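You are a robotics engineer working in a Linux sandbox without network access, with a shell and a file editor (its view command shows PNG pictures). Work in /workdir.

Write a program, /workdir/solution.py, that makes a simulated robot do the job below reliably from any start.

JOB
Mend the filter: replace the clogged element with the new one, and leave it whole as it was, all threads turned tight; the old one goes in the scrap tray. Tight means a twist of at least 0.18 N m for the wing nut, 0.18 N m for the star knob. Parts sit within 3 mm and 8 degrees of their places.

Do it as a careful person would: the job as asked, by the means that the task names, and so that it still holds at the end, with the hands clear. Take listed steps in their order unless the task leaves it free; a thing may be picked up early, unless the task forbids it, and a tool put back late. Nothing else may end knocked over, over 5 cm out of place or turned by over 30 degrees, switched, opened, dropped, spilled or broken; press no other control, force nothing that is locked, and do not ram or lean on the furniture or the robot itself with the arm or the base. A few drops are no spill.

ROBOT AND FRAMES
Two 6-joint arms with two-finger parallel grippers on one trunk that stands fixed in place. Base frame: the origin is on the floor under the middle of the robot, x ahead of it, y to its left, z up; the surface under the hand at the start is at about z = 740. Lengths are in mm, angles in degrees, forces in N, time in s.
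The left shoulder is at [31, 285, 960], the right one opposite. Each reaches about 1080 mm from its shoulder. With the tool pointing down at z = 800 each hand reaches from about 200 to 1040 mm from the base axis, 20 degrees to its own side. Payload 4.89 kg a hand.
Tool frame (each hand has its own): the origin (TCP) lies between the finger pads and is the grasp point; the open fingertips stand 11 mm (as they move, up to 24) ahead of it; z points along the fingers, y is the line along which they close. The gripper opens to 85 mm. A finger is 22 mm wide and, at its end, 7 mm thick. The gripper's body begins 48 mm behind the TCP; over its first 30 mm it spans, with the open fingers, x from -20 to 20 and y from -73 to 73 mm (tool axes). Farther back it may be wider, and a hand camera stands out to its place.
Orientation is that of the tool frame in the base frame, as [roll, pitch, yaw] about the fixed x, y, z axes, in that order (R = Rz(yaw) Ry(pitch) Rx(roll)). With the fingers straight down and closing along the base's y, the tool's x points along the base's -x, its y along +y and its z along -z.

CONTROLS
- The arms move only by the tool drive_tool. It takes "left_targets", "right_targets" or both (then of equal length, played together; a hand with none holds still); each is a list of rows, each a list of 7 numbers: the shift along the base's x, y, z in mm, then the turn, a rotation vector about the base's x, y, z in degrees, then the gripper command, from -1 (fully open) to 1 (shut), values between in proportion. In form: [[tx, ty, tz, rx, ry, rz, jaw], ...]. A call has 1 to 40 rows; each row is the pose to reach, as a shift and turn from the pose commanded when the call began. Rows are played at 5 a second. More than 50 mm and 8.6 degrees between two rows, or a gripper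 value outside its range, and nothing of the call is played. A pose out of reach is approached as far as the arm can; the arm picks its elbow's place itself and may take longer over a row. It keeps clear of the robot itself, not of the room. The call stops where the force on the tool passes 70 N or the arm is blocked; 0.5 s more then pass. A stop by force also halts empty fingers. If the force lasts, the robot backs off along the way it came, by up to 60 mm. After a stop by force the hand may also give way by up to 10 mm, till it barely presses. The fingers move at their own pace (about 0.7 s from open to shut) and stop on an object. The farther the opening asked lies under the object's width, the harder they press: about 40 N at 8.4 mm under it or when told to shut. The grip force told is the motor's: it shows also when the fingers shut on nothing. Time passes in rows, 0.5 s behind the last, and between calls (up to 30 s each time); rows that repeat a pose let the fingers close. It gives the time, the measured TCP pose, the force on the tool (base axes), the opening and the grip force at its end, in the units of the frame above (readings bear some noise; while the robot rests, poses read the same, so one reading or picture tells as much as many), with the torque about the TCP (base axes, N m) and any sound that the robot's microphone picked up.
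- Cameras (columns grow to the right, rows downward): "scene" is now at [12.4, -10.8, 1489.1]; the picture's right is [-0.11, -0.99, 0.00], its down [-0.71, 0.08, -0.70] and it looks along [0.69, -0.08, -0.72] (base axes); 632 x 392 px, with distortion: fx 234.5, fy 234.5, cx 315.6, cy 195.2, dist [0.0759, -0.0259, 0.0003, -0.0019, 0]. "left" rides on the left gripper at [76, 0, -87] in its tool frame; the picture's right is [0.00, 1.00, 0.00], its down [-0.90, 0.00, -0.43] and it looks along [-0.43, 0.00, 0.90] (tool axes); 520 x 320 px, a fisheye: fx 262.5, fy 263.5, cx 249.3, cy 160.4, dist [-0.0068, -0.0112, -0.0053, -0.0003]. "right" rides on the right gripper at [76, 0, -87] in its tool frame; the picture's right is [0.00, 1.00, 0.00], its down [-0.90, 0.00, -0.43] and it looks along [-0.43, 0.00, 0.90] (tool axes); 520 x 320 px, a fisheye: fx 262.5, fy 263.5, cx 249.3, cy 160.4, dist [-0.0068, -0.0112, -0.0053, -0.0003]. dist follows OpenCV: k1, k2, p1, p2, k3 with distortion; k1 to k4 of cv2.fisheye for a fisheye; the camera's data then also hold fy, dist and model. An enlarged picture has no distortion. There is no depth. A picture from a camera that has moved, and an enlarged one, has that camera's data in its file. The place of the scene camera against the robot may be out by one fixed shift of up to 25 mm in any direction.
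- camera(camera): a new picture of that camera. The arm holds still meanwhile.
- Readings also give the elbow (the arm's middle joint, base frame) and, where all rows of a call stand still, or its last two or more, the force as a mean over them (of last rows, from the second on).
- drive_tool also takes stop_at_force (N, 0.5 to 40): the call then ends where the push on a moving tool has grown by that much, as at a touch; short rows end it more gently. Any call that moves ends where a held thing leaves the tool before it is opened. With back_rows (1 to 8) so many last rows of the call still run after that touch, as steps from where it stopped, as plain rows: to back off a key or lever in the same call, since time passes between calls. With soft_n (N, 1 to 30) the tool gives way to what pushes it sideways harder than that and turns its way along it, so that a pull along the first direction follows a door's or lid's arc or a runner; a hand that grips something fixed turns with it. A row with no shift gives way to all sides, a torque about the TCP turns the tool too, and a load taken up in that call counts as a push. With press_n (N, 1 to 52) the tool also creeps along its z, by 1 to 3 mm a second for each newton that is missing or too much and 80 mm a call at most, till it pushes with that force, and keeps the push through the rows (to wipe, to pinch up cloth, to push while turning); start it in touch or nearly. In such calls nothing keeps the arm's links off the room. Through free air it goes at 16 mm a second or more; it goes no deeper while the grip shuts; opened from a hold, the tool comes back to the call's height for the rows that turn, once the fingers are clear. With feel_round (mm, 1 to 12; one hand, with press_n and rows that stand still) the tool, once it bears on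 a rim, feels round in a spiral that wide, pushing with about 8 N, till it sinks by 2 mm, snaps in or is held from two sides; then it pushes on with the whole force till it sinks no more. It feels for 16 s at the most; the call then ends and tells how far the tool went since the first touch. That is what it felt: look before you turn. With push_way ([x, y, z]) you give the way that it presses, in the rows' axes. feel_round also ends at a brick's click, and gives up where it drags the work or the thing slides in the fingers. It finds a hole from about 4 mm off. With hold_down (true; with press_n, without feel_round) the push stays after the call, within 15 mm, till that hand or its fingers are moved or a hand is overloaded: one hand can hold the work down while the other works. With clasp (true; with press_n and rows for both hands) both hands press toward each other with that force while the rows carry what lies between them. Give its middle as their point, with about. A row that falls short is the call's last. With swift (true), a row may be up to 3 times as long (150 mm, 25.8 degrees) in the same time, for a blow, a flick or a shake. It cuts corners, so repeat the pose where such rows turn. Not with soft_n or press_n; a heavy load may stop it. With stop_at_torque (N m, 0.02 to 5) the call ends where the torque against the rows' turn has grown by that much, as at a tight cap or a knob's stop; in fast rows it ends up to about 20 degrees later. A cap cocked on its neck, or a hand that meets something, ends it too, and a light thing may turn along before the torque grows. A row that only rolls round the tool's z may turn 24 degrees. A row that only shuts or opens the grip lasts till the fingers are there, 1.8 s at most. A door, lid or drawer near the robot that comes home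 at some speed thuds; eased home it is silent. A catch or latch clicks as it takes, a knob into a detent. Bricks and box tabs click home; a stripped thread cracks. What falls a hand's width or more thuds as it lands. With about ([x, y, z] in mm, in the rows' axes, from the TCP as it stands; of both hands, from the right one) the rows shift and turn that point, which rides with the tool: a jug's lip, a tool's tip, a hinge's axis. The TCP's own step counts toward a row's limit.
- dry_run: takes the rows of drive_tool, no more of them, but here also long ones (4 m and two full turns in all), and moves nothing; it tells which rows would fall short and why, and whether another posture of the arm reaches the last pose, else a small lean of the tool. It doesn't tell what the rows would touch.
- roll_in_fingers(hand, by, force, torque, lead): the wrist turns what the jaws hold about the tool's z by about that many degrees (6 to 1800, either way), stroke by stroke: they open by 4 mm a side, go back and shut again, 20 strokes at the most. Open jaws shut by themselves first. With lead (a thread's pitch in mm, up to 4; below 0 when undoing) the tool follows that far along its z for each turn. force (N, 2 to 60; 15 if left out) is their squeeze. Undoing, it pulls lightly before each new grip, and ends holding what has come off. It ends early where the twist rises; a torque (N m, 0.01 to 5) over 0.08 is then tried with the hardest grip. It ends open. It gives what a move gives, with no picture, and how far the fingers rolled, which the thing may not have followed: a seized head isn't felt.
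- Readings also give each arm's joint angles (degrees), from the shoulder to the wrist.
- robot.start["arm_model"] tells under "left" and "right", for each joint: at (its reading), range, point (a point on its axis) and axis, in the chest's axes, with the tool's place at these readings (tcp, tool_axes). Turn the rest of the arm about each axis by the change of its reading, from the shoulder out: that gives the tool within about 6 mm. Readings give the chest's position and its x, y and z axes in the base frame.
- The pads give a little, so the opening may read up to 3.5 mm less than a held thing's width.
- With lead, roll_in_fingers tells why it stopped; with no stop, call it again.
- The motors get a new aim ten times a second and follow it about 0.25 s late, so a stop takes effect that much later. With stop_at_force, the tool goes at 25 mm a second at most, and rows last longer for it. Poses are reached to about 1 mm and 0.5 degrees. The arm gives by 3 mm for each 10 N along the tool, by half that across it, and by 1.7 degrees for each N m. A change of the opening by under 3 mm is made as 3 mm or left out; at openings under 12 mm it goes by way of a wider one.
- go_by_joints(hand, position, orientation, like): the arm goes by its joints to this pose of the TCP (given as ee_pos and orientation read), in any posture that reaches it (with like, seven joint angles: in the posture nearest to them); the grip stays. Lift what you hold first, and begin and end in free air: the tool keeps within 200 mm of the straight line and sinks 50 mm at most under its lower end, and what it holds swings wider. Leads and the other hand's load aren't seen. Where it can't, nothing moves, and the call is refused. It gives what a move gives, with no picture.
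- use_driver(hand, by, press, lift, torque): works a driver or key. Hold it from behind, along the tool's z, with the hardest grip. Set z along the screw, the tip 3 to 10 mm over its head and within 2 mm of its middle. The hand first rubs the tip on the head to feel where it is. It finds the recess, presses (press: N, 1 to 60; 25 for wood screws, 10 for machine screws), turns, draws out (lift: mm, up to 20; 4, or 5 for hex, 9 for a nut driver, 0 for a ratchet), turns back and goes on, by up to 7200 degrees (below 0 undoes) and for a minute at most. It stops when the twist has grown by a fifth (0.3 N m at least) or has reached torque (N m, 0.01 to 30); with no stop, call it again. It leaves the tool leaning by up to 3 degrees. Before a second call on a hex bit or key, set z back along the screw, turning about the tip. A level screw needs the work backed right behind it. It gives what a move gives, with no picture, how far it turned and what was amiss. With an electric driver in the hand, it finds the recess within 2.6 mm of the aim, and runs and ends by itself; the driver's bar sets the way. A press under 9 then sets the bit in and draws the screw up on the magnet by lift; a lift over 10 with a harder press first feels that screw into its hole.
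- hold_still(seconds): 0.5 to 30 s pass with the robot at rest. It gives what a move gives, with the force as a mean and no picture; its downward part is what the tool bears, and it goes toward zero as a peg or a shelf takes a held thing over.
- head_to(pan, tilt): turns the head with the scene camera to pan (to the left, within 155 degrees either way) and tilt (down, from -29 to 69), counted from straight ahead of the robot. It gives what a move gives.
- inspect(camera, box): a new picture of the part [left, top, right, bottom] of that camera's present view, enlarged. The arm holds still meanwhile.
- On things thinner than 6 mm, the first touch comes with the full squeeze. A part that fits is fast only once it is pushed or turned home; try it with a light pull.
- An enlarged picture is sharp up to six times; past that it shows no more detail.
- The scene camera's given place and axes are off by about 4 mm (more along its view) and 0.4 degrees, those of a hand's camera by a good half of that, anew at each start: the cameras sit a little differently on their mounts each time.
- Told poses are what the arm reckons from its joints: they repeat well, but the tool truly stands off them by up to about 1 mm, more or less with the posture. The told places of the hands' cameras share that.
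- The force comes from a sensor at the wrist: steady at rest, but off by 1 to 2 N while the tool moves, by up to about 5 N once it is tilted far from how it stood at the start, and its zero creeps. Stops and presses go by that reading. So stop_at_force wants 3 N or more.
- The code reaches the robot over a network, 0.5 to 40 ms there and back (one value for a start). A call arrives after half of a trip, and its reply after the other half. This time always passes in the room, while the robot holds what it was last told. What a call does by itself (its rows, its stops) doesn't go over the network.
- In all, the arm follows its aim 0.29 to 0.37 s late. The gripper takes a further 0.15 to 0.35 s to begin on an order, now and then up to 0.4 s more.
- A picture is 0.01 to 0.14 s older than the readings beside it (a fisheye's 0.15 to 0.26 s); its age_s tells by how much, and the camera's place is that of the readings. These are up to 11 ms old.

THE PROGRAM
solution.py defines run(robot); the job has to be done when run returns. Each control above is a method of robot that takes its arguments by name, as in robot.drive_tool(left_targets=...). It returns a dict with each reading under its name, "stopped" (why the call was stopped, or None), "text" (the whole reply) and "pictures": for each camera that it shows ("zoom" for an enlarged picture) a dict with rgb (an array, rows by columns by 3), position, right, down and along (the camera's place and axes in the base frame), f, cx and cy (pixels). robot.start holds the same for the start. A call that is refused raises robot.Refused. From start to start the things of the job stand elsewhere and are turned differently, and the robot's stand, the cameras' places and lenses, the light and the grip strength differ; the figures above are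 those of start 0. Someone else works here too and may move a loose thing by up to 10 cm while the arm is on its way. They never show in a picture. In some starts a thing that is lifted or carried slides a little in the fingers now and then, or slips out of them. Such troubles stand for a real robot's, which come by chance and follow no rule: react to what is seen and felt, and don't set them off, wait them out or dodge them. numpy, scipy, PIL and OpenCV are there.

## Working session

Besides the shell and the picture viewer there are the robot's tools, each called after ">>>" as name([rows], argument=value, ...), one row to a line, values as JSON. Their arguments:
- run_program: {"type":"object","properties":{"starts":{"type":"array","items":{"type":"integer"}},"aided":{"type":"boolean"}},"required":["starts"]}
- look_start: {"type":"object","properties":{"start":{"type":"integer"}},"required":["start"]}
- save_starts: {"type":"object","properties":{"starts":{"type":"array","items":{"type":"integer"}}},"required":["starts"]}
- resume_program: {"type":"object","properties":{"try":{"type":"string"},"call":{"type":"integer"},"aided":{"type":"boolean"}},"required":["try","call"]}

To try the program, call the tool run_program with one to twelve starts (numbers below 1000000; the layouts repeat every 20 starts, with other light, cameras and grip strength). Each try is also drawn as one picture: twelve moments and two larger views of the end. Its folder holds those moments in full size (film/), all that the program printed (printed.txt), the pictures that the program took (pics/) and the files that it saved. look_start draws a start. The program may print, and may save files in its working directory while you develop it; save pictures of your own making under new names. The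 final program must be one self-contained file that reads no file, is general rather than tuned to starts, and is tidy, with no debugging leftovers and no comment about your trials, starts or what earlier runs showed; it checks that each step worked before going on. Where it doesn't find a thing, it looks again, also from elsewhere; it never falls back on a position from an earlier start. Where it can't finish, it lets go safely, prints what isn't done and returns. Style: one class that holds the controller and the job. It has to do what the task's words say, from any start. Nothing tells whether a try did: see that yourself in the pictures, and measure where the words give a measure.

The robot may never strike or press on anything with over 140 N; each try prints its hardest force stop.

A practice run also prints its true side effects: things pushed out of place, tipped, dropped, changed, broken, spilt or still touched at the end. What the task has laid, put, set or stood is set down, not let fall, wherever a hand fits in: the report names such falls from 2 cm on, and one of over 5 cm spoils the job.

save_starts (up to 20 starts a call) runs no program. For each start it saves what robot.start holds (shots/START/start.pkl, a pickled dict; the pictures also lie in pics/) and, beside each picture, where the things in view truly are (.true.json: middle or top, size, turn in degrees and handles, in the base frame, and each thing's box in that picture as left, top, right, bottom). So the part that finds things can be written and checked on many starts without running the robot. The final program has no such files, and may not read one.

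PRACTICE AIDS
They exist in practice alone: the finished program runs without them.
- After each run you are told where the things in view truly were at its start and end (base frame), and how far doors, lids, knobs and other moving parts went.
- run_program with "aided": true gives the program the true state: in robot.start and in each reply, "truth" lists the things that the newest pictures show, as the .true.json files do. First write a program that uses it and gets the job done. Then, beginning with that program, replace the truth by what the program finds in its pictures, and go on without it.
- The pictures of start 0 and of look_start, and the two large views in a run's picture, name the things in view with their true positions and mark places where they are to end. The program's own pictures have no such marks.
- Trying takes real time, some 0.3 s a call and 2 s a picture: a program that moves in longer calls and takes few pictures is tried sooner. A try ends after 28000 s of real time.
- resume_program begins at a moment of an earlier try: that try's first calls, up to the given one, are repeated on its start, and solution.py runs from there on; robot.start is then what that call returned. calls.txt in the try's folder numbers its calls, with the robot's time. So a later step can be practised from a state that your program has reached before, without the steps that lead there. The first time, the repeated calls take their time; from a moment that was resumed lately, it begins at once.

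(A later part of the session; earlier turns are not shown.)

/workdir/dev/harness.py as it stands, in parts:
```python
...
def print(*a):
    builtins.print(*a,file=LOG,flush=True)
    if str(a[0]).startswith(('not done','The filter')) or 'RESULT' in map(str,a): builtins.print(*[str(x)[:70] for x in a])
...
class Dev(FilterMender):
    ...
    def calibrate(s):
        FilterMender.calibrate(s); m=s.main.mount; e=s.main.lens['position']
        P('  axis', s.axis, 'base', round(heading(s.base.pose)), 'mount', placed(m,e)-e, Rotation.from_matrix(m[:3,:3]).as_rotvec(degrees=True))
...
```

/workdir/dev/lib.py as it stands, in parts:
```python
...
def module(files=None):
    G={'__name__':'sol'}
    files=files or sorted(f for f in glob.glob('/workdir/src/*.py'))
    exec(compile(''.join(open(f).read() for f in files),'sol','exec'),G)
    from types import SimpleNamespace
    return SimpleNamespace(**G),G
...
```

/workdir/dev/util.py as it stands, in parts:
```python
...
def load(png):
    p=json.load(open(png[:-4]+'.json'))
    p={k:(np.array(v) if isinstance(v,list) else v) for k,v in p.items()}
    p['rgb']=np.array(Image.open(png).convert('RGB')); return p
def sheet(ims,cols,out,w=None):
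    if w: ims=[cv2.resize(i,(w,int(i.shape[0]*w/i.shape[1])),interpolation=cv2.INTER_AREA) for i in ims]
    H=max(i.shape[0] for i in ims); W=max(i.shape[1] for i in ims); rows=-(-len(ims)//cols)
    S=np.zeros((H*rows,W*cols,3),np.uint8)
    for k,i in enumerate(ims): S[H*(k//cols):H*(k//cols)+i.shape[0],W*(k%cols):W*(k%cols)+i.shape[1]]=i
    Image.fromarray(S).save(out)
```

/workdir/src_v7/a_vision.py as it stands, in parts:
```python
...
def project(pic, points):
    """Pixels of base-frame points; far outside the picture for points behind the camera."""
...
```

>>> run_program(starts=[165,166,167,168,169,170,171,172,174,178,179,160])

```text
start 165: the program ran to its end; ended at 1178 s after 705 calls; force stops 0; side effects: none; picture: runs/063_start165/film.png
truly, at the start (base frame, mm): new element middle [627.0, -263.0, 772.0], turned -169.0 degrees; filter hood middle [670.0, 20.0, 843.0], turned -90.0 degrees; star knob middle [670.0, 20.0, 919.0], turned -90.0 degrees; scrap top [750.0, 380.0, 744.0], turned -90.0 degrees
truly, at the end (base frame, mm): filter hood middle [670.0, 20.0, 843.0], turned 166.0 degrees; star knob middle [670.0, 20.0, 919.0], turned -71.0 degrees; clogged element middle [749.0, 379.0, 776.0], turned -90.0 degrees; scrap top [750.0, 380.0, 744.0], turned -90.0 degrees
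done: find the things
done: measure the filter
done: take the star knob off
done: take the hood off
done: take the wing nut off
done: take the retaining plate off
done: put the clogged element in the tray
done: fit the new element
done: fit the retaining plate
trouble: the wing nut does not go down on its place
done: fit the wing nut
trouble: stopped in row 9 (right hand): the held thing left the tool; the commanded pose is now the measured one
done: fit the hood
done: fit the star knob
done: see that the clogged element is still in the tray
The filter is mended.

start 166: the program ran to its end; ended at 1102 s after 646 calls; force stops 0; side effects: none; picture: runs/063_start166/film.png
truly, at the start (base frame, mm): new element middle [727.0, -138.0, 772.0], turned -59.0 degrees; filter hood middle [670.0, 20.0, 843.0], turned -90.0 degrees; star knob middle [670.0, 20.0, 919.0], turned -90.0 degrees; scrap top [750.0, 380.0, 744.0], turned -90.0 degrees
truly, at the end (base frame, mm): filter hood middle [671.0, 20.0, 843.0], turned -90.0 degrees; star knob middle [670.0, 20.0, 919.0], turned -74.0 degrees; clogged element middle [742.0, 379.0, 776.0], turned -90.0 degrees; scrap top [750.0, 380.0, 744.0], turned -90.0 degrees
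done: find the things
done: measure the filter
done: take the star knob off
done: take the hood off
done: take the wing nut off
done: take the retaining plate off
done: put the clogged element in the tray
trouble: the new element is not where it was
done: fit the new element
done: fit the retaining plate
done: fit the wing nut
done: fit the hood
done: fit the star knob
done: see that the clogged element is still in the tray
The filter is mended.

start 167: the program ran to its end; ended at 1550 s after 812 calls; force stops 0; side effects: none; picture: runs/063_start167/film.png
truly, at the start (base frame, mm): new element middle [609.0, -360.0, 772.0], turned -112.0 degrees; filter hood middle [670.0, -130.0, 843.0], turned -90.0 degrees; star knob middle [670.0, -130.0, 919.0], turned -90.0 degrees; scrap top [750.0, 230.0, 744.0], turned -90.0 degrees
truly, at the end (base frame, mm): new element middle [670.0, -131.0, 812.0], turned -110.0 degrees; retaining plate middle [670.0, -131.0, 849.0], turned -87.0 degrees; filter hood middle [481.0, -199.0, 803.0], turned -90.0 degrees; wing nut middle [669.0, -94.0, 793.0], turned 173.0 degrees; star knob middle [516.0, -1.0, 753.0], turned 0.0 degrees; clogged element middle [748.0, 226.0, 776.0], turned 150.0 degrees; scrap top [750.0, 230.0, 744.0], turned -90.0 degrees
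done: find the things
done: measure the filter
done: take the star knob off
done: take the hood off
trouble: stopped in row 11 (right hand): the held thing left the tool; the commanded pose is now the measured one
trouble: the wing nut is not where it was
done: take the wing nut off
done: take the retaining plate off
done: put the clogged element in the tray
done: fit the new element
done: fit the retaining plate
trouble: stopped in row 8 (right hand): the held thing left the tool; the commanded pose is now the measured one
trouble: the wing nut is not where it was
trouble: the wing nut is not to be seen
trouble: the wing nut is not where it was
trouble: the wing nut is not to be seen
trouble: the wing nut is not where it was
trouble: the wing nut is not to be seen
trouble: the wing nut is not where it was
trouble: the wing nut is not to be seen
not done: fit the wing nut; fit the hood; fit the star knob; see that the clogged element is still in the tray

start 168: the program ran to its end; ended at 1146 s after 672 calls; force stops 0; side effects: none; picture: runs/063_start168/film.png
truly, at the start (base frame, mm): new element middle [585.0, -451.0, 772.0], turned 20.0 degrees; filter hood middle [620.0, -130.0, 843.0], turned -90.0 degrees; star knob middle [620.0, -130.0, 919.0], turned -90.0 degrees; scrap top [700.0, 230.0, 744.0], turned -90.0 degrees; scrap tray middle [700.0, 230.0, 755.0], turned -90.0 degrees
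truly, at the end (base frame, mm): filter hood middle [620.0, -130.0, 843.0], turned -90.0 degrees; star knob middle [620.0, -130.0, 919.0], turned -17.0 degrees; clogged element middle [701.0, 227.0, 776.0], turned 180.0 degrees; scrap top [700.0, 230.0, 744.0], turned -90.0 degrees
done: find the things
done: measure the filter
done: take the star knob off
done: take the hood off
trouble: stopped in row 3 (right hand): the held thing left the tool; the commanded pose is now the measured one
done: take the wing nut off
done: take the retaining plate off
done: put the clogged element in the tray
done: fit the new element
done: fit the retaining plate
done: fit the wing nut
done: fit the hood
done: fit the star knob
done: see that the clogged element is still in the tray
The filter is mended.

start 169: the program ran to its end; ended at 951 s after 606 calls; force stops 0; side effects: none; picture: runs/063_start169/film.png
truly, at the start (base frame, mm): new element middle [818.0, 309.0, 772.0], turned 63.0 degrees; filter hood middle [780.0, 30.0, 843.0], turned 90.0 degrees; star knob middle [780.0, 30.0, 919.0], turned 90.0 degrees; scrap top [700.0, -330.0, 744.0], turned 90.0 degrees; leaflet middle [542.0, 291.0, 873.0], turned 92.0 degrees; scrap tray middle [700.0, -330.0, 755.0], turned 90.0 degrees
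truly, at the end (base frame, mm): filter hood middle [780.0, 30.0, 843.0], turned 120.0 degrees; star knob middle [780.0, 30.0, 919.0], turned 164.0 degrees; clogged element middle [697.0, -332.0, 776.0], turned 90.0 degrees; scrap top [700.0, -330.0, 744.0], turned 90.0 degrees; leaflet middle [542.0, 291.0, 873.0], turned 92.0 degrees
done: find the things
done: measure the filter
done: take the star knob off
done: take the hood off
done: take the wing nut off
done: take the retaining plate off
done: put the clogged element in the tray
done: fit the new element
done: fit the retaining plate
done: fit the wing nut
done: fit the hood
done: fit the star knob
done: see that the clogged element is still in the tray
The filter is mended.

start 170: the program ran to its end; ended at 933 s after 593 calls; force stops 0; side effects: none; picture: runs/063_start170/film.png
truly, at the start (base frame, mm): new element middle [678.0, -368.0, 772.0], turned -105.0 degrees; filter hood middle [620.0, 20.0, 843.0], turned -90.0 degrees; star knob middle [620.0, 20.0, 919.0], turned -90.0 degrees; scrap top [700.0, 380.0, 744.0], turned -90.0 degrees
truly, at the end (base frame, mm): filter hood middle [620.0, 20.0, 843.0], turned -90.0 degrees; star knob middle [620.0, 20.0, 919.0], turned -73.0 degrees; clogged element middle [698.0, 382.0, 776.0], turned -85.0 degrees; scrap top [700.0, 380.0, 744.0], turned -90.0 degrees
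done: find the things
done: measure the filter
done: take the star knob off
done: take the hood off
done: take the wing nut off
done: take the retaining plate off
done: put the clogged element in the tray
done: fit the new element
done: fit the retaining plate
done: fit the wing nut
done: fit the hood
done: fit the star knob
done: see that the clogged element is still in the tray
The filter is mended.

start 171: the program ran to its end; ended at 1029 s after 627 calls; force stops 0; side effects: none; picture: runs/063_start171/film.png
truly, at the start (base frame, mm): new element middle [549.0, -233.0, 772.0], turned -100.0 degrees; filter hood middle [620.0, 20.0, 843.0], turned -90.0 degrees; star knob middle [620.0, 20.0, 919.0], turned -90.0 degrees; scrap top [700.0, 380.0, 744.0], turned -90.0 degrees; leaflet middle [859.0, -251.0, 873.0], turned -83.0 degrees
truly, at the end (base frame, mm): filter hood middle [621.0, 20.0, 843.0], turned -86.0 degrees; star knob middle [620.0, 20.0, 919.0], turned -77.0 degrees; clogged element middle [697.0, 380.0, 776.0], turned -90.0 degrees; scrap top [700.0, 380.0, 744.0], turned -90.0 degrees
done: find the things
done: measure the filter
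done: take the star knob off
done: take the hood off
done: take the wing nut off
done: take the retaining plate off
done: put the clogged element in the tray
done: fit the new element
done: fit the retaining plate
trouble: the wing nut is not where it was
done: fit the wing nut
done: fit the hood
done: fit the star knob
done: see that the clogged element is still in the tray
The filter is mended.

start 172: the program ran to its end; ended at 2782 s after 1161 calls; force stops 0; side effects: fl hood on the floor; picture: runs/063_start172/film.png
truly, at the start (base frame, mm): new element middle [673.0, 204.0, 772.0], turned -8.0 degrees; filter hood middle [830.0, 180.0, 843.0], turned 90.0 degrees; star knob middle [830.0, 180.0, 919.0], turned 90.0 degrees; scrap top [750.0, -180.0, 744.0], turned 90.0 degrees; leaflet middle [597.0, 500.0, 873.0], turned 90.0 degrees; scrap tray middle [750.0, -180.0, 755.0], turned 90.0 degrees
truly, at the end (base frame, mm): new element middle [673.0, 204.0, 772.0], turned -8.0 degrees; retaining plate middle [830.0, 180.0, 849.0], turned 90.0 degrees; filter hood middle [512.0, -417.0, 45.0], turned 52.0 degrees; wing nut middle [830.0, 180.0, 870.0], turned 90.0 degrees; star knob middle [795.0, 347.0, 753.0], turned -121.0 degrees; clogged element middle [830.0, 180.0, 812.0], turned 90.0 degrees; scrap top [768.0, -187.0, 744.0], turned 87.0 degrees; leaflet middle [597.0, 500.0, 873.0], turned 90.0 degrees
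done: find the things
done: measure the filter
trouble: stopped in row 14 (left hand): the held thing left the tool; the commanded pose is now the measured one
done: take the star knob off
trouble: stopped in row 11 (left hand): the held thing left the tool; the commanded pose is now the measured one
trouble: the hood is not to be seen
trouble: the hood is not to be seen
trouble: the hood is not to be seen
trouble: the hood is not to be seen
trouble: the hood is not to be seen
trouble: the hood is not to be seen
trouble: the hood is not to be seen
trouble: the hood is not where it was
not done: take the hood off; take the wing nut off; take the retaining plate off; put the clogged element in the tray; fit the new element; fit the retaining plate; fit the wing nut; fit the hood; fit the star knob; see that the clogged element is still in the tray

start 174: the program ran to its end; ended at 1099 s after 653 calls; force stops 0; side effects: none; picture: runs/063_start174/film.png
truly, at the start (base frame, mm): new element middle [792.0, 276.0, 772.0], turned -162.0 degrees; filter hood middle [830.0, 80.0, 843.0], turned 90.0 degrees; star knob middle [830.0, 80.0, 919.0], turned 90.0 degrees; scrap top [750.0, -280.0, 744.0], turned 90.0 degrees; leaflet middle [523.0, 209.0, 873.0], turned 85.0 degrees
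truly, at the end (base frame, mm): filter hood middle [829.0, 80.0, 843.0], turned 45.0 degrees; star knob middle [830.0, 80.0, 919.0], turned 164.0 degrees; clogged element middle [744.0, -280.0, 776.0], turned 90.0 degrees; scrap top [750.0, -280.0, 744.0], turned 90.0 degrees; leaflet middle [523.0, 209.0, 873.0], turned 85.0 degrees
done: find the things
done: measure the filter
done: take the star knob off
done: take the hood off
done: take the wing nut off
done: take the retaining plate off
done: put the clogged element in the tray
done: fit the new element
trouble: the retaining plate is not where it was
done: fit the retaining plate
done: fit the wing nut
done: fit the hood
done: fit the star knob
done: see that the clogged element is still in the tray
The filter is mended.

start 178: the program ran to its end; ended at 956 s after 605 calls; force stops 0; side effects: none; picture: runs/063_start178/film.png
truly, at the start (base frame, mm): new element middle [835.0, 291.0, 772.0], turned 58.0 degrees; filter hood middle [830.0, 80.0, 843.0], turned 90.0 degrees; star knob middle [830.0, 80.0, 919.0], turned 90.0 degrees; scrap top [750.0, -280.0, 744.0], turned 90.0 degrees; leaflet middle [567.0, 328.0, 873.0], turned 80.0 degrees; scrap tray middle [750.0, -280.0, 755.0], turned 90.0 degrees
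truly, at the end (base frame, mm): filter hood middle [829.0, 80.0, 843.0], turned 75.0 degrees; star knob middle [830.0, 80.0, 919.0], turned 165.0 degrees; clogged element middle [753.0, -282.0, 776.0], turned 90.0 degrees; scrap top [750.0, -280.0, 744.0], turned 90.0 degrees; leaflet middle [567.0, 328.0, 873.0], turned 80.0 degrees
done: find the things
done: measure the filter
done: take the star knob off
done: take the hood off
done: take the wing nut off
done: take the retaining plate off
done: put the clogged element in the tray
done: fit the new element
done: fit the retaining plate
done: fit the wing nut
done: fit the hood
done: fit the star knob
done: see that the clogged element is still in the tray
The filter is mended.

start 179: the program ran to its end; ended at 1230 s after 729 calls; force stops 0; side effects: none; picture: runs/063_start179/film.png
truly, at the start (base frame, mm): new element middle [654.0, -371.0, 772.0], turned 24.0 degrees; filter hood middle [670.0, 20.0, 843.0], turned -90.0 degrees; star knob middle [670.0, 20.0, 919.0], turned -90.0 degrees; scrap top [750.0, 380.0, 744.0], turned -90.0 degrees
truly, at the end (base frame, mm): filter hood middle [670.0, 21.0, 843.0], turned 129.0 degrees; star knob middle [670.0, 20.0, 919.0], turned -72.0 degrees; clogged element middle [747.0, 380.0, 776.0], turned -88.0 degrees; scrap top [750.0, 380.0, 744.0], turned -90.0 degrees
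done: find the things
done: measure the filter
done: take the star knob off
trouble: stopped in row 24 (right hand): the held thing left the tool; the commanded pose is now the measured one
done: take the hood off
done: take the wing nut off
done: take the retaining plate off
done: put the clogged element in the tray
trouble: stopped in row 5 (right hand): the held thing left the tool; the commanded pose is now the measured one
done: fit the new element
done: fit the retaining plate
done: fit the wing nut
done: fit the hood
done: fit the star knob
done: see that the clogged element is still in the tray
The filter is mended.

start 160: the program ran to its end; ended at 1355 s after 773 calls; force stops 0; side effects: none; picture: runs/063_start160/film.png
truly, at the start (base frame, mm): new element middle [643.0, -267.0, 772.0], turned 146.0 degrees; filter hood middle [620.0, -130.0, 843.0], turned -90.0 degrees; star knob middle [620.0, -130.0, 919.0], turned -90.0 degrees; scrap top [700.0, 230.0, 744.0], turned -90.0 degrees; scrap tray middle [700.0, 230.0, 755.0], turned -90.0 degrees
truly, at the end (base frame, mm): filter hood middle [620.0, -129.0, 843.0], turned -90.0 degrees; star knob middle [620.0, -130.0, 919.0], turned -21.0 degrees; clogged element middle [702.0, 228.0, 776.0], turned 176.0 degrees; scrap top [700.0, 230.0, 744.0], turned -90.0 degrees
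done: find the things
done: measure the filter
done: take the star knob off
done: take the hood off
done: take the wing nut off
done: take the retaining plate off
done: put the clogged element in the tray
done: fit the new element
trouble: the retaining plate is not where it was
done: fit the retaining plate
trouble: stopped in row 7 (right hand): the held thing left the tool; the commanded pose is now the measured one
trouble: the wing nut is not where it was
done: fit the wing nut
done: fit the hood
done: fit the star knob
done: see that the clogged element is still in the tray
The filter is mended.
```

```bash
cd /workdir && ls runs/063_start167 runs/063_start167/film && ls runs/063_start167/pics | tail -20 && grep -n "" runs/063_start167/calls.txt | sed -n 470,560p | cut -c1-200
```

```text
runs/063_start167:
calls.txt
film
film.png
pics
printed.txt
solution.py

runs/063_start167/film:
00_0s.png
01_44s.png
02_99s.png
03_160s.png
04_230s.png
05_370s.png
06_524s.png
07_803s.png
08_945s.png
09_1107s.png
10_1367s.png
11_1550s.png
854_zoom.json
854_zoom.png
855_zoom.json
855_zoom.png
857_zoom.json
857_zoom.png
858_zoom.json
858_zoom.png
859_zoom.json
859_zoom.png
860_left.json
860_left.png
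861_zoom.json
861_zoom.png
862_zoom.json
862_zoom.png
867_left.json
867_left.png
868_zoom.json
868_zoom.png
470:470 757.5 s dry_run
471:471 759.1 s drive_tool
472:472 759.1 s dry_run
473:473 762.2 s drive_tool
474:474 762.3 s dry_run
475:475 764.2 s drive_tool
476:476 764.2 s dry_run
477:477 765.9 s drive_tool
478:478 765.9 s camera
479:479 766.0 s camera
480:480 766.1 s inspect
481:481 774.9 s inspect
482:482 780.6 s inspect
483:483 785.7 s inspect
484:484 791.3 s dry_run
485:485 793.8 s drive_tool
486:486 793.8 s camera
487:487 793.9 s inspect
488:488 800.4 s camera
489:489 800.5 s inspect
490:490 802.7 s inspect
491:491 804.6 s inspect
492:492 806.5 s inspect
493:493 808.0 s inspect
494:494 809.4 s inspect
495:495 810.8 s dry_run
496:496 814.1 s drive_tool
497:497 814.1 s dry_run
498:498 817.7 s drive_tool
499:499 817.8 s camera
500:500 817.8 s inspect
501:501 820.4 s dry_run
502:502 824.0 s drive_tool
503:503 824.0 s dry_run
504:504 828.3 s drive_tool
505:505 828.3 s inspect
506:506 829.4 s inspect
507:507 841.1 s camera
508:508 841.1 s inspect
509:509 848.8 s camera
510:510 848.9 s inspect
511:511 855.5 s inspect
512:512 861.5 s inspect
513:513 866.2 s dry_run
514:514 868.9 s drive_tool
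515:515 868.9 s camera
516:516 869.0 s inspect
517:517 874.7 s inspect
518:518 876.9 s inspect
519:519 879.1 s inspect
520:520 881.1 s camera
521:521 881.2 s inspect
522:522 882.9 s inspect
523:523 884.8 s inspect
524:524 886.9 s dry_run
525:525 890.1 s drive_tool
526:526 890.1 s dry_run
527:527 893.8 s drive_tool
528:528 893.8 s camera
529:529 893.9 s inspect
530:530 896.2 s camera
531:531 896.3 s dry_run
532:532 900.0 s drive_tool
533:533 900.0 s dry_run
534:534 903.8 s drive_tool
535:535 903.9 s camera
536:536 903.9 s dry_run
537:537 905.8 s drive_tool
538:538 905.8 s camera
539:539 905.9 s dry_run
540:540 908.2 s drive_tool
541:541 908.2 s camera
542:542 908.3 s dry_run
543:543 910.5 s drive_tool
544:544 910.5 s camera
545:545 910.6 s dry_run
546:546 912.9 s drive_tool
547:547 912.9 s camera
548:548 913.0 s dry_run
549:549 916.2 s drive_tool
550:550 916.2 s dry_run
551:551 919.5 s drive_tool
552:552 919.5 s camera
553:553 919.6 s dry_run
554:554 922.9 s drive_tool
555:555 922.9 s dry_run
556:556 926.9 s drive_tool
557:557 927.0 s camera
558:558 927.1 s dry_run
559:559 930.9 s drive_tool
560:560 930.9 s camera
```

View /workdir/runs/063_start167/film.png

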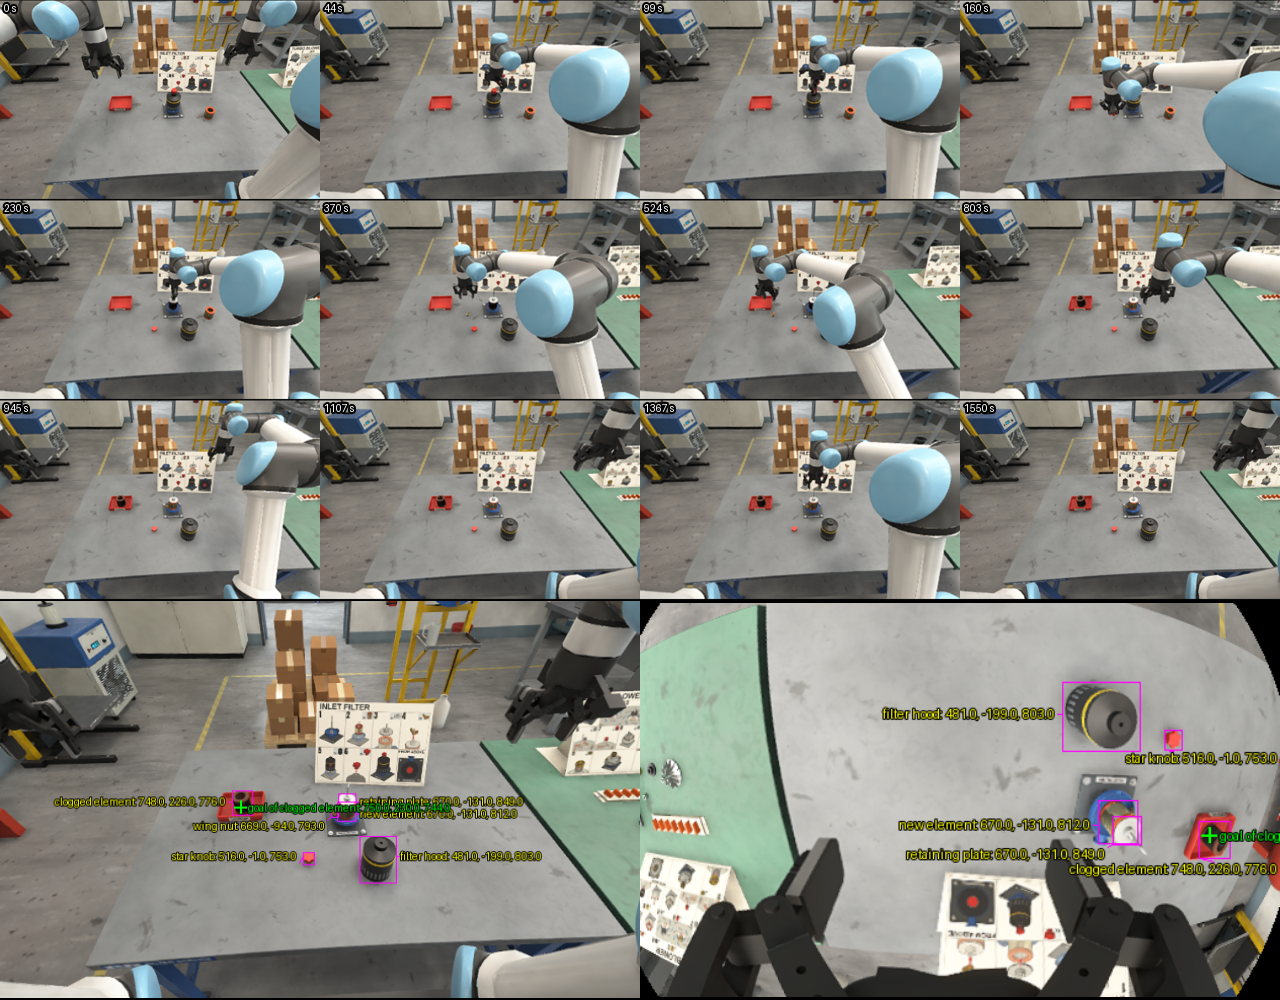

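View /workdir/runs/063_start172/film.png

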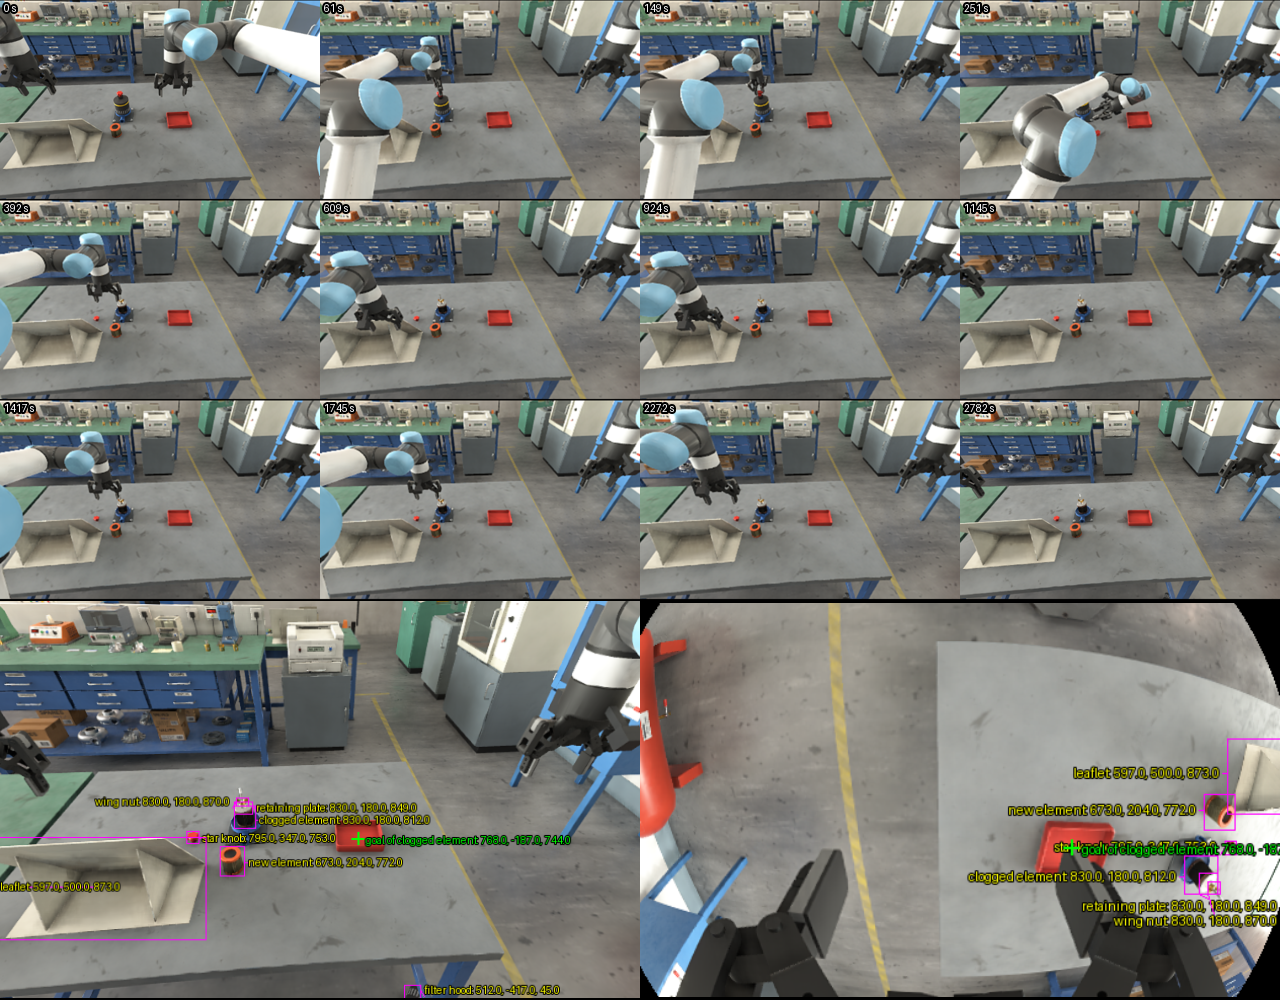

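```bash
cd /workdir && ls runs/063_start167/pics | grep png | awk -F_ '$1>=440 && $1<=580' | tr '\n' ' '; echo; cat dev/lib.py | head -60; cat dev/build.py; cat dev/multi.py; cat dev/x_drops.py; cat dev/x_tray.py
```

```text
441_zoom.png 442_right.png 443_zoom.png 444_left.png 449_right.png 450_zoom.png 453_zoom.png 456_zoom.png 461_zoom.png 469_zoom.png 476_zoom.png 481_zoom.png 484_zoom.png 490_zoom.png 497_zoom.png 502_zoom.png 507_zoom.png 510_zoom.png 515_zoom.png 525_right.png 526_left.png 527_zoom.png 528_zoom.png 529_zoom.png 530_zoom.png 533_right.png 534_zoom.png 535_left.png 536_zoom.png 537_zoom.png 539_zoom.png 540_zoom.png 541_zoom.png 542_zoom.png 547_left.png 548_zoom.png 553_zoom.png 554_zoom.png 555_right.png 556_zoom.png 557_left.png 559_zoom.png 560_zoom.png 561_zoom.png 564_right.png 565_zoom.png 566_zoom.png 567_zoom.png 568_zoom.png 569_left.png 570_zoom.png 571_zoom.png 572_zoom.png 578_left.png 579_zoom.png 580_right.png 
import sys,glob,time; sys.path.insert(0,'/workdir/dev')
from util import *
def module(files=None):
    G={'__name__':'sol'}
    files=files or sorted(f for f in glob.glob('/workdir/src/*.py'))
    exec(compile(''.join(open(f).read() for f in files),'sol','exec'),G)
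    from types import SimpleNamespace
    return SimpleNamespace(**G),G
np.set_printoptions(precision=2,suppress=True,linewidth=170)
import sys,glob,zlib,base64
"""build.py clean | dev [state.pkl|-] [extra.py]"""
s=''.join(open(f).read() for f in sorted(glob.glob('/workdir/src/*.py')))
if sys.argv[1]!='clean':
    h=open('/workdir/dev/harness.py').read()
    if len(sys.argv)>2 and sys.argv[2]!='-': h=h.replace('RESUME = None','RESUME = %r'%base64.b64encode(zlib.compress(open(sys.argv[2],'rb').read())).decode())
    if len(sys.argv)>3: h+=open(sys.argv[3]).read()
    s+=h
compile(s,'solution.py','exec'); open('/workdir/solution.py','w').write(s); print(len(s.split('\n')),'lines')
"""multi.py extra.py run:call ... : a dev build that resumes any of these moments"""
import sys,glob,zlib,base64,re
s=''.join(open(f).read() for f in sorted(glob.glob('/workdir/src/*.py')))+open('/workdir/dev/harness.py').read()
M={}
for a in sys.argv[2:]:
    run,call=a.split(':'); call=int(call); d='/workdir/runs/'+run
    n=max(k for k in (int(re.search(r'state_(\d+)',f).group(1)) for f in glob.glob(d+'/state_*.pkl')) if k<=call)
    t=[float(l.split()[1]) for l in open(d+'/calls.txt') if l.split()[0]==str(call)][0]
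    M[t]=base64.b64encode(zlib.compress(open(f'{d}/state_{n}.pkl','rb').read())).decode(); print(a,n,t)
s+=open(sys.argv[1]).read()+f'''
MULTI={M!r}
_run=run
def run(robot):
    global RESUME
    RESUME=MULTI[min(MULTI,key=lambda t:abs(t-robot.start['time_s']))]; _run(robot)
'''
compile(s,'solution.py','exec'); open('/workdir/solution.py','w').write(s)
DROPS=(0.008,3,7)
class Stop(Exception): pass
_td=Dev.touch_down
def td(s, hand, z, beyond):
    if hand.load is s.old and not getattr(s,'dropped',0):
        s.dropped=1
        if s.tray.pose[0,3]<720 or PX.t>445:
            a=hand.aim.copy(); lean=a[4]+(62 if a[4]<0 else -62); a[4]=lean; a[2]-=75
            s.move(hand,[aim_with(a,hand.aim[2]),a])
        FilterMender.play(s, hand, [hand.aim]*4, [hand.width+16]*4); P('  DROP over tray'); s.move(hand,[aim_with(hand.aim,hand.hover)]); hand.opening=0; FilterMender.play(s, hand, [hand.aim]*5)
        raise RuntimeError('injected drop')
    return _td(s, hand, z, beyond)
Dev.touch_down=td
def EXTRA(m):
    for h in m.hands: h.opening=min(85,m.reading(h,'width'))
    p=m.persist
    def once(*a):
        r=p(*a)
        if m.count>=m.skip: P('RESULT',r); p(m.withdraw); raise Stop
        return r
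    m.persist=once
    try: m.run()
    except Stop: pass
```

```bash
cd /workdir && ls runs/063_start172/pics | grep png | awk -F_ '$1>=150 && $1<=300' | tr '\n' ' '; echo; sed -n 190,260p runs/063_start172/calls.txt | tr '\n' ';'; cat dev/util.py | head -60; ls dev
```

```text
171_left.png 172_zoom.png 178_zoom.png 182_zoom.png 188_zoom.png 195_zoom.png 203_zoom.png 208_zoom.png 211_zoom.png 228_left.png 229_zoom.png 230_zoom.png 231_zoom.png 232_zoom.png 234_right.png 235_zoom.png 236_zoom.png 237_zoom.png 241_left.png 242_zoom.png 245_left.png 246_zoom.png 249_left.png 250_zoom.png 251_zoom.png 253_zoom.png 256_left.png 257_zoom.png 261_left.png 262_zoom.png 263_zoom.png 266_left.png 267_zoom.png 268_zoom.png 269_zoom.png 273_left.png 274_zoom.png 275_zoom.png 281_right.png 282_zoom.png 283_zoom.png 284_zoom.png 287_right.png 288_zoom.png 289_left.png 290_zoom.png 291_zoom.png 293_zoom.png 294_zoom.png 295_zoom.png 296_zoom.png 297_zoom.png 
190 324.1 s drive_tool;191 324.4 s dry_run;192 327.1 s drive_tool;193 327.1 s dry_run;194 329.0 s drive_tool;195 329.1 s dry_run;196 330.6 s drive_tool;197 330.6 s camera;198 330.7 s inspect;199 336.9 s inspect;200 341.8 s inspect;201 347.7 s inspect;202 352.5 s camera;203 352.6 s inspect;204 358.0 s inspect;205 363.6 s inspect;206 368.4 s dry_run;207 370.5 s drive_tool;208 370.6 s camera;209 370.7 s inspect;210 375.9 s dry_run;211 378.0 s drive_tool;212 378.1 s camera;213 378.2 s inspect;214 383.5 s dry_run;215 385.8 s drive_tool;216 385.8 s camera;217 386.0 s inspect;218 391.6 s inspect;219 396.3 s inspect;220 402.4 s dry_run;221 404.7 s drive_tool;222 404.7 s camera;223 404.8 s inspect;224 410.7 s dry_run;225 413.0 s drive_tool;226 413.1 s camera;227 413.2 s inspect;228 419.6 s inspect;229 425.3 s dry_run;230 428.6 s drive_tool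;231 428.6 s camera;232 428.7 s inspect;233 434.4 s inspect;234 439.6 s inspect;235 444.2 s dry_run;236 448.1 s drive_tool;237 448.2 s camera;238 448.3 s inspect;239 452.5 s inspect;240 456.9 s dry_run;241 459.6 s drive_tool;242 459.6 s dry_run;243 462.7 s drive_tool;244 462.8 s camera;245 462.9 s inspect;246 468.2 s inspect;247 472.9 s inspect;248 477.8 s dry_run;249 480.5 s drive_tool;250 480.5 s camera;251 480.6 s inspect;252 485.3 s camera;253 485.4 s inspect;254 487.3 s inspect;255 489.1 s inspect;256 491.4 s inspect;257 496.6 s inspect;258 501.3 s inspect;259 505.5 s inspect;260 510.2 s dry_run;import json,pickle,glob,numpy as np,cv2
from PIL import Image
LEAF={0:(887,-346,-102),1:(907,-286,-84),2:(1031,-122,-96),3:(938,-148,-87),4:(489,287,94),5:(948,-98,-92),6:(960,-178,-77),7:(946,-253,-96),8:(900,-254,-103),9:(542,291,92),10:(950,-152,-90),11:(859,-250,-83),12:(590,587,83),14:(523,209,85),15:(815,-346,-92),18:(567,328,80)}
def start(s): return pickle.load(open(f'/workdir/shots/{s}/start.pkl','rb'))
def truth(s):
    th={}
    for f in glob.glob(f'/workdir/shots/{s}/pics/*.true.json'):
        for t in json.load(open(f))['things']: th[t['name']]=t
    return th
def load(png):
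    p=json.load(open(png[:-4]+'.json'))
    p={k:(np.array(v) if isinstance(v,list) else v) for k,v in p.items()}
    p['rgb']=np.array(Image.open(png).convert('RGB')); return p
def sheet(ims,cols,out,w=None):
    if w: ims=[cv2.resize(i,(w,int(i.shape[0]*w/i.shape[1])),interpolation=cv2.INTER_AREA) for i in ims]
    H=max(i.shape[0] for i in ims); W=max(i.shape[1] for i in ims); rows=-(-len(ims)//cols)
    S=np.zeros((H*rows,W*cols,3),np.uint8)
    for k,i in enumerate(ims): S[H*(k//cols):H*(k//cols)+i.shape[0],W*(k%cols):W*(k%cols)+i.shape[1]]=i
    Image.fromarray(S).save(out)
b2.py
b3.py
base.py
build.py
cam0.npy
colour.py
colour2.py
dims.py
dims2.py
dims3.py
dims4.py
dims5.py
e1.py
ed.py
fits.py
harness.py
lib.py
mont.py
multi.py
ortho.py
sumry.py
t1.py
t2.py
t3.py
t4.py
t_leaf.py
util.py
vis.py
x_dbg.py
x_drops.py
x_dry.py
x_tight.py
x_topple.py
x_tray.py
x_upset.py
x_wall.py
```

```bash
cd /workdir && cat dev/harness.py dev/ed.py && python3 - <<'EOF'
import sys; sys.path.insert(0,'dev')
from lib import *
m,G=module()
d='runs/063_start167/pics/'
nut=np.array([669,-94,793.])
ims=[]
for f in sorted(glob.glob(d+'*.png')):
    n=int(f.split('/')[-1][:3])
    if n<520: continue
    p=load(f)
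    px=m.project(p,nut)
    H,W=p['rgb'].shape[:2]
    dist=np.linalg.norm(nut-p['position'])
    r=int(p['f']*60/dist)
    if 0<px[0]<W and 0<px[1]<H and r>25:
        x,y=px.astype(int)
        im=cv2.copyMakeBorder(p['rgb'],r,r,r,r,cv2.BORDER_CONSTANT)[y:y+2*r,x:x+2*r]
        im=cv2.resize(im,(200,200),interpolation=cv2.INTER_CUBIC)
        cv2.putText(im,f.split('/')[-1][:-4],(2,14),0,0.45,(0,255,0),1)
        ims.append(im)
print(len(ims))
sheet(ims[:30],6,'pics/dish167.png')
EOF
```

```text
# ======================= practice logging =======================
import pickle, base64, zlib, traceback, time as _time
np.set_printoptions(precision=2, suppress=True, linewidth=200)
RESUME = None
EXTRA = None
DROPS = None
class Proxy:
    def __init__(s, r, n=0): s._r=r; s.n=n; s.truth={}; s.t=0; s.start=r.start; s.Refused=r.Refused; s._see(r.start)
    def _see(s, rep):
        s.t=rep.get('time_s', s.t)
        for t in rep.get('truth') or []: s.truth[t['name']]=dict(t, at=s.n)
    def __getattr__(s, name):
        f=getattr(s._r, name)
        def call(**k):
            s.n+=1; rep=f(**k)
            if name=='dry_run': return rep
            s._see(rep)
            extra=[l for l in rep['text'].split('\n') if not l.startswith(('left','right','chest','head pan','time_s','stopped','truth','stops so far','hardest press'))]
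            if name=='drive_tool' and extra: P('   NOTE', str(extra)[:200])
            if rep.get('stopped') and 'asked' not in rep['stopped']: P('   STOP', rep['stopped'][:150])
            return rep
        return call
PX=None; FITS=[]
import builtins
LOG=open('log.txt','w')
def print(*a):
    builtins.print(*a,file=LOG,flush=True)
    if str(a[0]).startswith(('not done','The filter')) or 'RESULT' in map(str,a): builtins.print(*[str(x)[:70] for x in a])
def P(*a): print(f'[{PX.n} {PX.t:.0f}]', *a)
_fit=fit; LAST=[]
def fit(pic, shape, guesses, spread, axes=np.eye(3)):
    r=_fit(pic, shape, guesses, spread, axes); LAST.append(round(float(r[1]),2))
    FITS.append(dict(call=PX.n, shape=[k for k,v in globals().items() if v is shape][0], guesses=guesses, spread=spread, axes=axes, pose=r[0], score=r[1],
                     pic={k:v for k,v in pic.items() if isinstance(k,str) and k not in('rgb','tints')}, truth=dict(PX.truth)))
    return r
NAMES={'hood':'filter hood','filter':'filter hood','scrap tray':'scrap'}
def err(thing, pose):
    t=PX.truth.get(NAMES.get(thing.name, thing.name))
    if t is None or pose is None: return ''
    if 'centre' not in t: return f"err {pose[:2,3]-t['top'][:2]}"
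    return f"err {placed(pose, UP*t['size'][2]/2)-t['centre']} tilt {t['tilt']}" + (f" dyaw {wrap(heading(pose)-t['yaw'],thing.period):.0f}" if thing.period else '') + ('' if t['at']==PX.n else ' (old)')
class Dev(FilterMender):
    def st(s, h): return f"z {s.reading(h,'ee_pos')[2]} yaw {h.aim[3]:.0f} F {s.reading(h,'force')} Tz {s.reading(h,'wrist_torque')[2]} w {s.reading(h,'width')} g {s.reading(h,'grasp_force')}"
    def match(s, hand, thing, place, *a):
        LAST.clear(); pose=FilterMender.match(s, hand, thing, place, *a)
        P('  match', hand.side[0], thing.name, LAST, 'NONE '+str(place) if pose is None else f'{pose[:3,3]} {heading(pose):.0f} t{tilt_of(pose):.0f}', err(thing, pose)); return pose
    def check_grip(s, hand):
        LAST.clear(); g0=hand.grip; part=hand.load
        try: FilterMender.check_grip(s, hand)
        finally:
            g=hand.grip
            P('  grip', part.name, LAST, max(LAST+[0])>SEEN, 'moved', g[:3,3]-g0[:3,3], f'tilt {tilt_of(s.tool(hand)@g):.1f} foot', (s.tool(hand)@g)[:3,3], err(part, s.tool(hand)@g))
    def touch_down(s, hand, z, beyond):
        r=FilterMender.touch_down(s, hand, z, beyond); P('  touch', r, f'{hand.aim[2]-z:+.1f}', s.st(hand)); return r
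    def grasp(s, hand, part, grip):
        r=FilterMender.grasp(s, hand, part, grip); P('  grasp', hand.side[0], part.name, hand.aim, s.st(hand)); return r
    def is_caught(s, hand, z, zero):
        r=FilterMender.is_caught(s, hand, z, zero); s.trace.append(f"{(s.reading(hand,'force')-zero)[2]:.0f}N/{np.hypot(*(s.reading(hand,'force')-zero)[:2]):.0f}"); return r
    def play(s, hand, aims, openings=None, **guard):
        if DROPS and hand.load and openings is None and getattr(s,'drops',0)<DROPS[1] and len(aims)>4:
            if not hasattr(s,'rng'): s.rng=np.random.default_rng(int(abs(s.reading(s.hands[0],'force')).sum()*1e3+s.axis[0]*1e3+DROPS[2]))
            k=s.rng.geometric(DROPS[0]/(4 if guard else 1))
            if k<len(aims)-3 and not (guard and k>len(aims)-12):
                s.drops=getattr(s,'drops',0)+1
                FilterMender.play(s, hand, list(aims[:k+3]), [0]*k+[min(85,hand.width+7)]*3, **guard)
                P('  DROP', hand.load.name, (s.tool(hand)@hand.grip)[:3,3]-s.axis); hand.opening=0; FilterMender.play(s, hand, [hand.aim]*5)
                raise RuntimeError('injected drop')
        y=hand.aim[3]; r=FilterMender.play(s, hand, aims, openings, **guard)
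        if getattr(s,'screwing',0) and hand.aim[3]<y-1: s.trace.append(f"{'*' if r else ''}{y-hand.aim[3]:.0f}d:{s.reading(hand,'wrist_torque')[2]:.2f}")
        return r
    def unscrew(s, *a):
        s.trace=[]
        try: FilterMender.unscrew(s, *a)
        finally: P('  unscrew', ' '.join(s.trace))
    def screw(s, *a):
        s.trace=[]; s.screwing=1
        try: FilterMender.screw(s, *a)
        finally: s.screwing=0; P('  screw', ' '.join(s.trace), s.st(a[0]))
    def best_pinch(s, part):
        r=FilterMender.best_pinch(s, part); P('  best pinch', part.name, f'tilt {tilt_of(part.pose):.0f} at {s.place_of(part)-s.axis}', r and (r[0].side, r[1])); return r
    def lift(s, hand, part, grip):
        if part.lost: P('  pinched', s.st(hand))
        FilterMender.lift(s, hand, part, grip)
    def let_go(s, hand, pose, opening):
        if hand.load.lost: P('  laid', hand.load.name, f'tilt {tilt_of(pose):.0f} low {lowest(hand.load.shape,pose)-s.axis[2]:.1f}', hand.aim, s.st(hand))
        FilterMender.let_go(s, hand, pose, opening)
    def make_room(s, part):
        P('  MAKE ROOM', part.name); FilterMender.make_room(s, part)
    def lower(s, hand, z, step, force=5):
        if force>5: P('  FIRM', f'{hand.aim[2]-z:.1f}')
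        return FilterMender.lower(s, hand, z, step, force)
    def survey(s):
        FilterMender.survey(s); L=s.leaflet.pose
        P('  main', s.main.side, 'leaflet', None if L is None else (L[:2,3], round(heading(L))))
    def calibrate(s):
        FilterMender.calibrate(s); m=s.main.mount; e=s.main.lens['position']
        P('  axis', s.axis, 'base', round(heading(s.base.pose)), 'mount', placed(m,e)-e, Rotation.from_matrix(m[:3,:3]).as_rotvec(degrees=True))
    def persist(s, action, *args):
        s.count=getattr(s,'count',-1)+1
        if RESUME and s.count<s.skip: return True
        d={k:v for k,v in vars(s).items() if k not in('robot','views','fresh','readings')}
        shapes={id(v):k for k,v in globals().items() if isinstance(v,SimpleNamespace)}
        import copy; 
        things=[dict(vars(t),shape=None) for t in s.things]
        hands=[dict(vars(h),load=None,lens=dict(h.lens,rgb=h.lens['rgb'].shape)) for h in s.hands]
        pickle.dump(dict(things=things,hands=hands,axis=s.axis,main=s.main and s.main.side,skip=s.count,call=PX.n),open(f'state_{PX.n}.pkl','wb'))
        P('STEP', action.__name__, *[a.name for a in args])
        try: return FilterMender.persist(s, action, *args)
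        finally: pickle.dump(FITS, open('fits.pkl','wb'))
def run(robot):
    global PX
    if RESUME:
        d=pickle.loads(zlib.decompress(base64.b64decode(RESUME))); PX=Proxy(robot,d['call'])
        hands=[SimpleNamespace(**h) for h in d['hands']]
        for h in hands: h.lens['rgb']=np.zeros(h.lens['rgb'],np.uint8)
        it=iter(hands); globals()['new_hand']=lambda *a: next(it)
        PX.start=dict(robot.hold_still(seconds=0.5),pictures={'scene':{}}); PX.n+=1
        m=Dev(PX); m.skip=d['skip']; m.axis=d['axis']; m.main=next((h for h in hands if h.side==d['main']),None)
        for h in hands: h.sent=m.tool(h); h.aim=aim_of(h,h.sent); h.hover=0; h.width=0
        for t in m.things:
            v=next((v for v in d['things'] if v['name']==t.name),None) or next(v for v in d['things'] if v['name']=='housing')
            t.pose,t.lost=v['pose'],v['lost']
    else:
        PX=Proxy(robot); m=Dev(PX)
    if EXTRA: EXTRA(m)
    else: m.run()
    P('END')
def sub(f,a,b,n=1):
    f='/workdir/src/'+f if '/' not in f else f
    s=open(f).read(); assert s.count(a)>=1,(f,a); assert n==0 or s.count(a)==1,('many',a); open(f,'w').write(s.replace(a,b))
def cut(f,a,b,new):
    f='/workdir/src/'+f if '/' not in f else f
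    s=open(f).read(); i=s.index(a); j=s.index(b,i) if b else len(s); open(f,'w').write(s[:i]+new+s[j:])
A,B,C,D='a_vision.py','b_things.py','c_arms.py','d_job.py'
108
```

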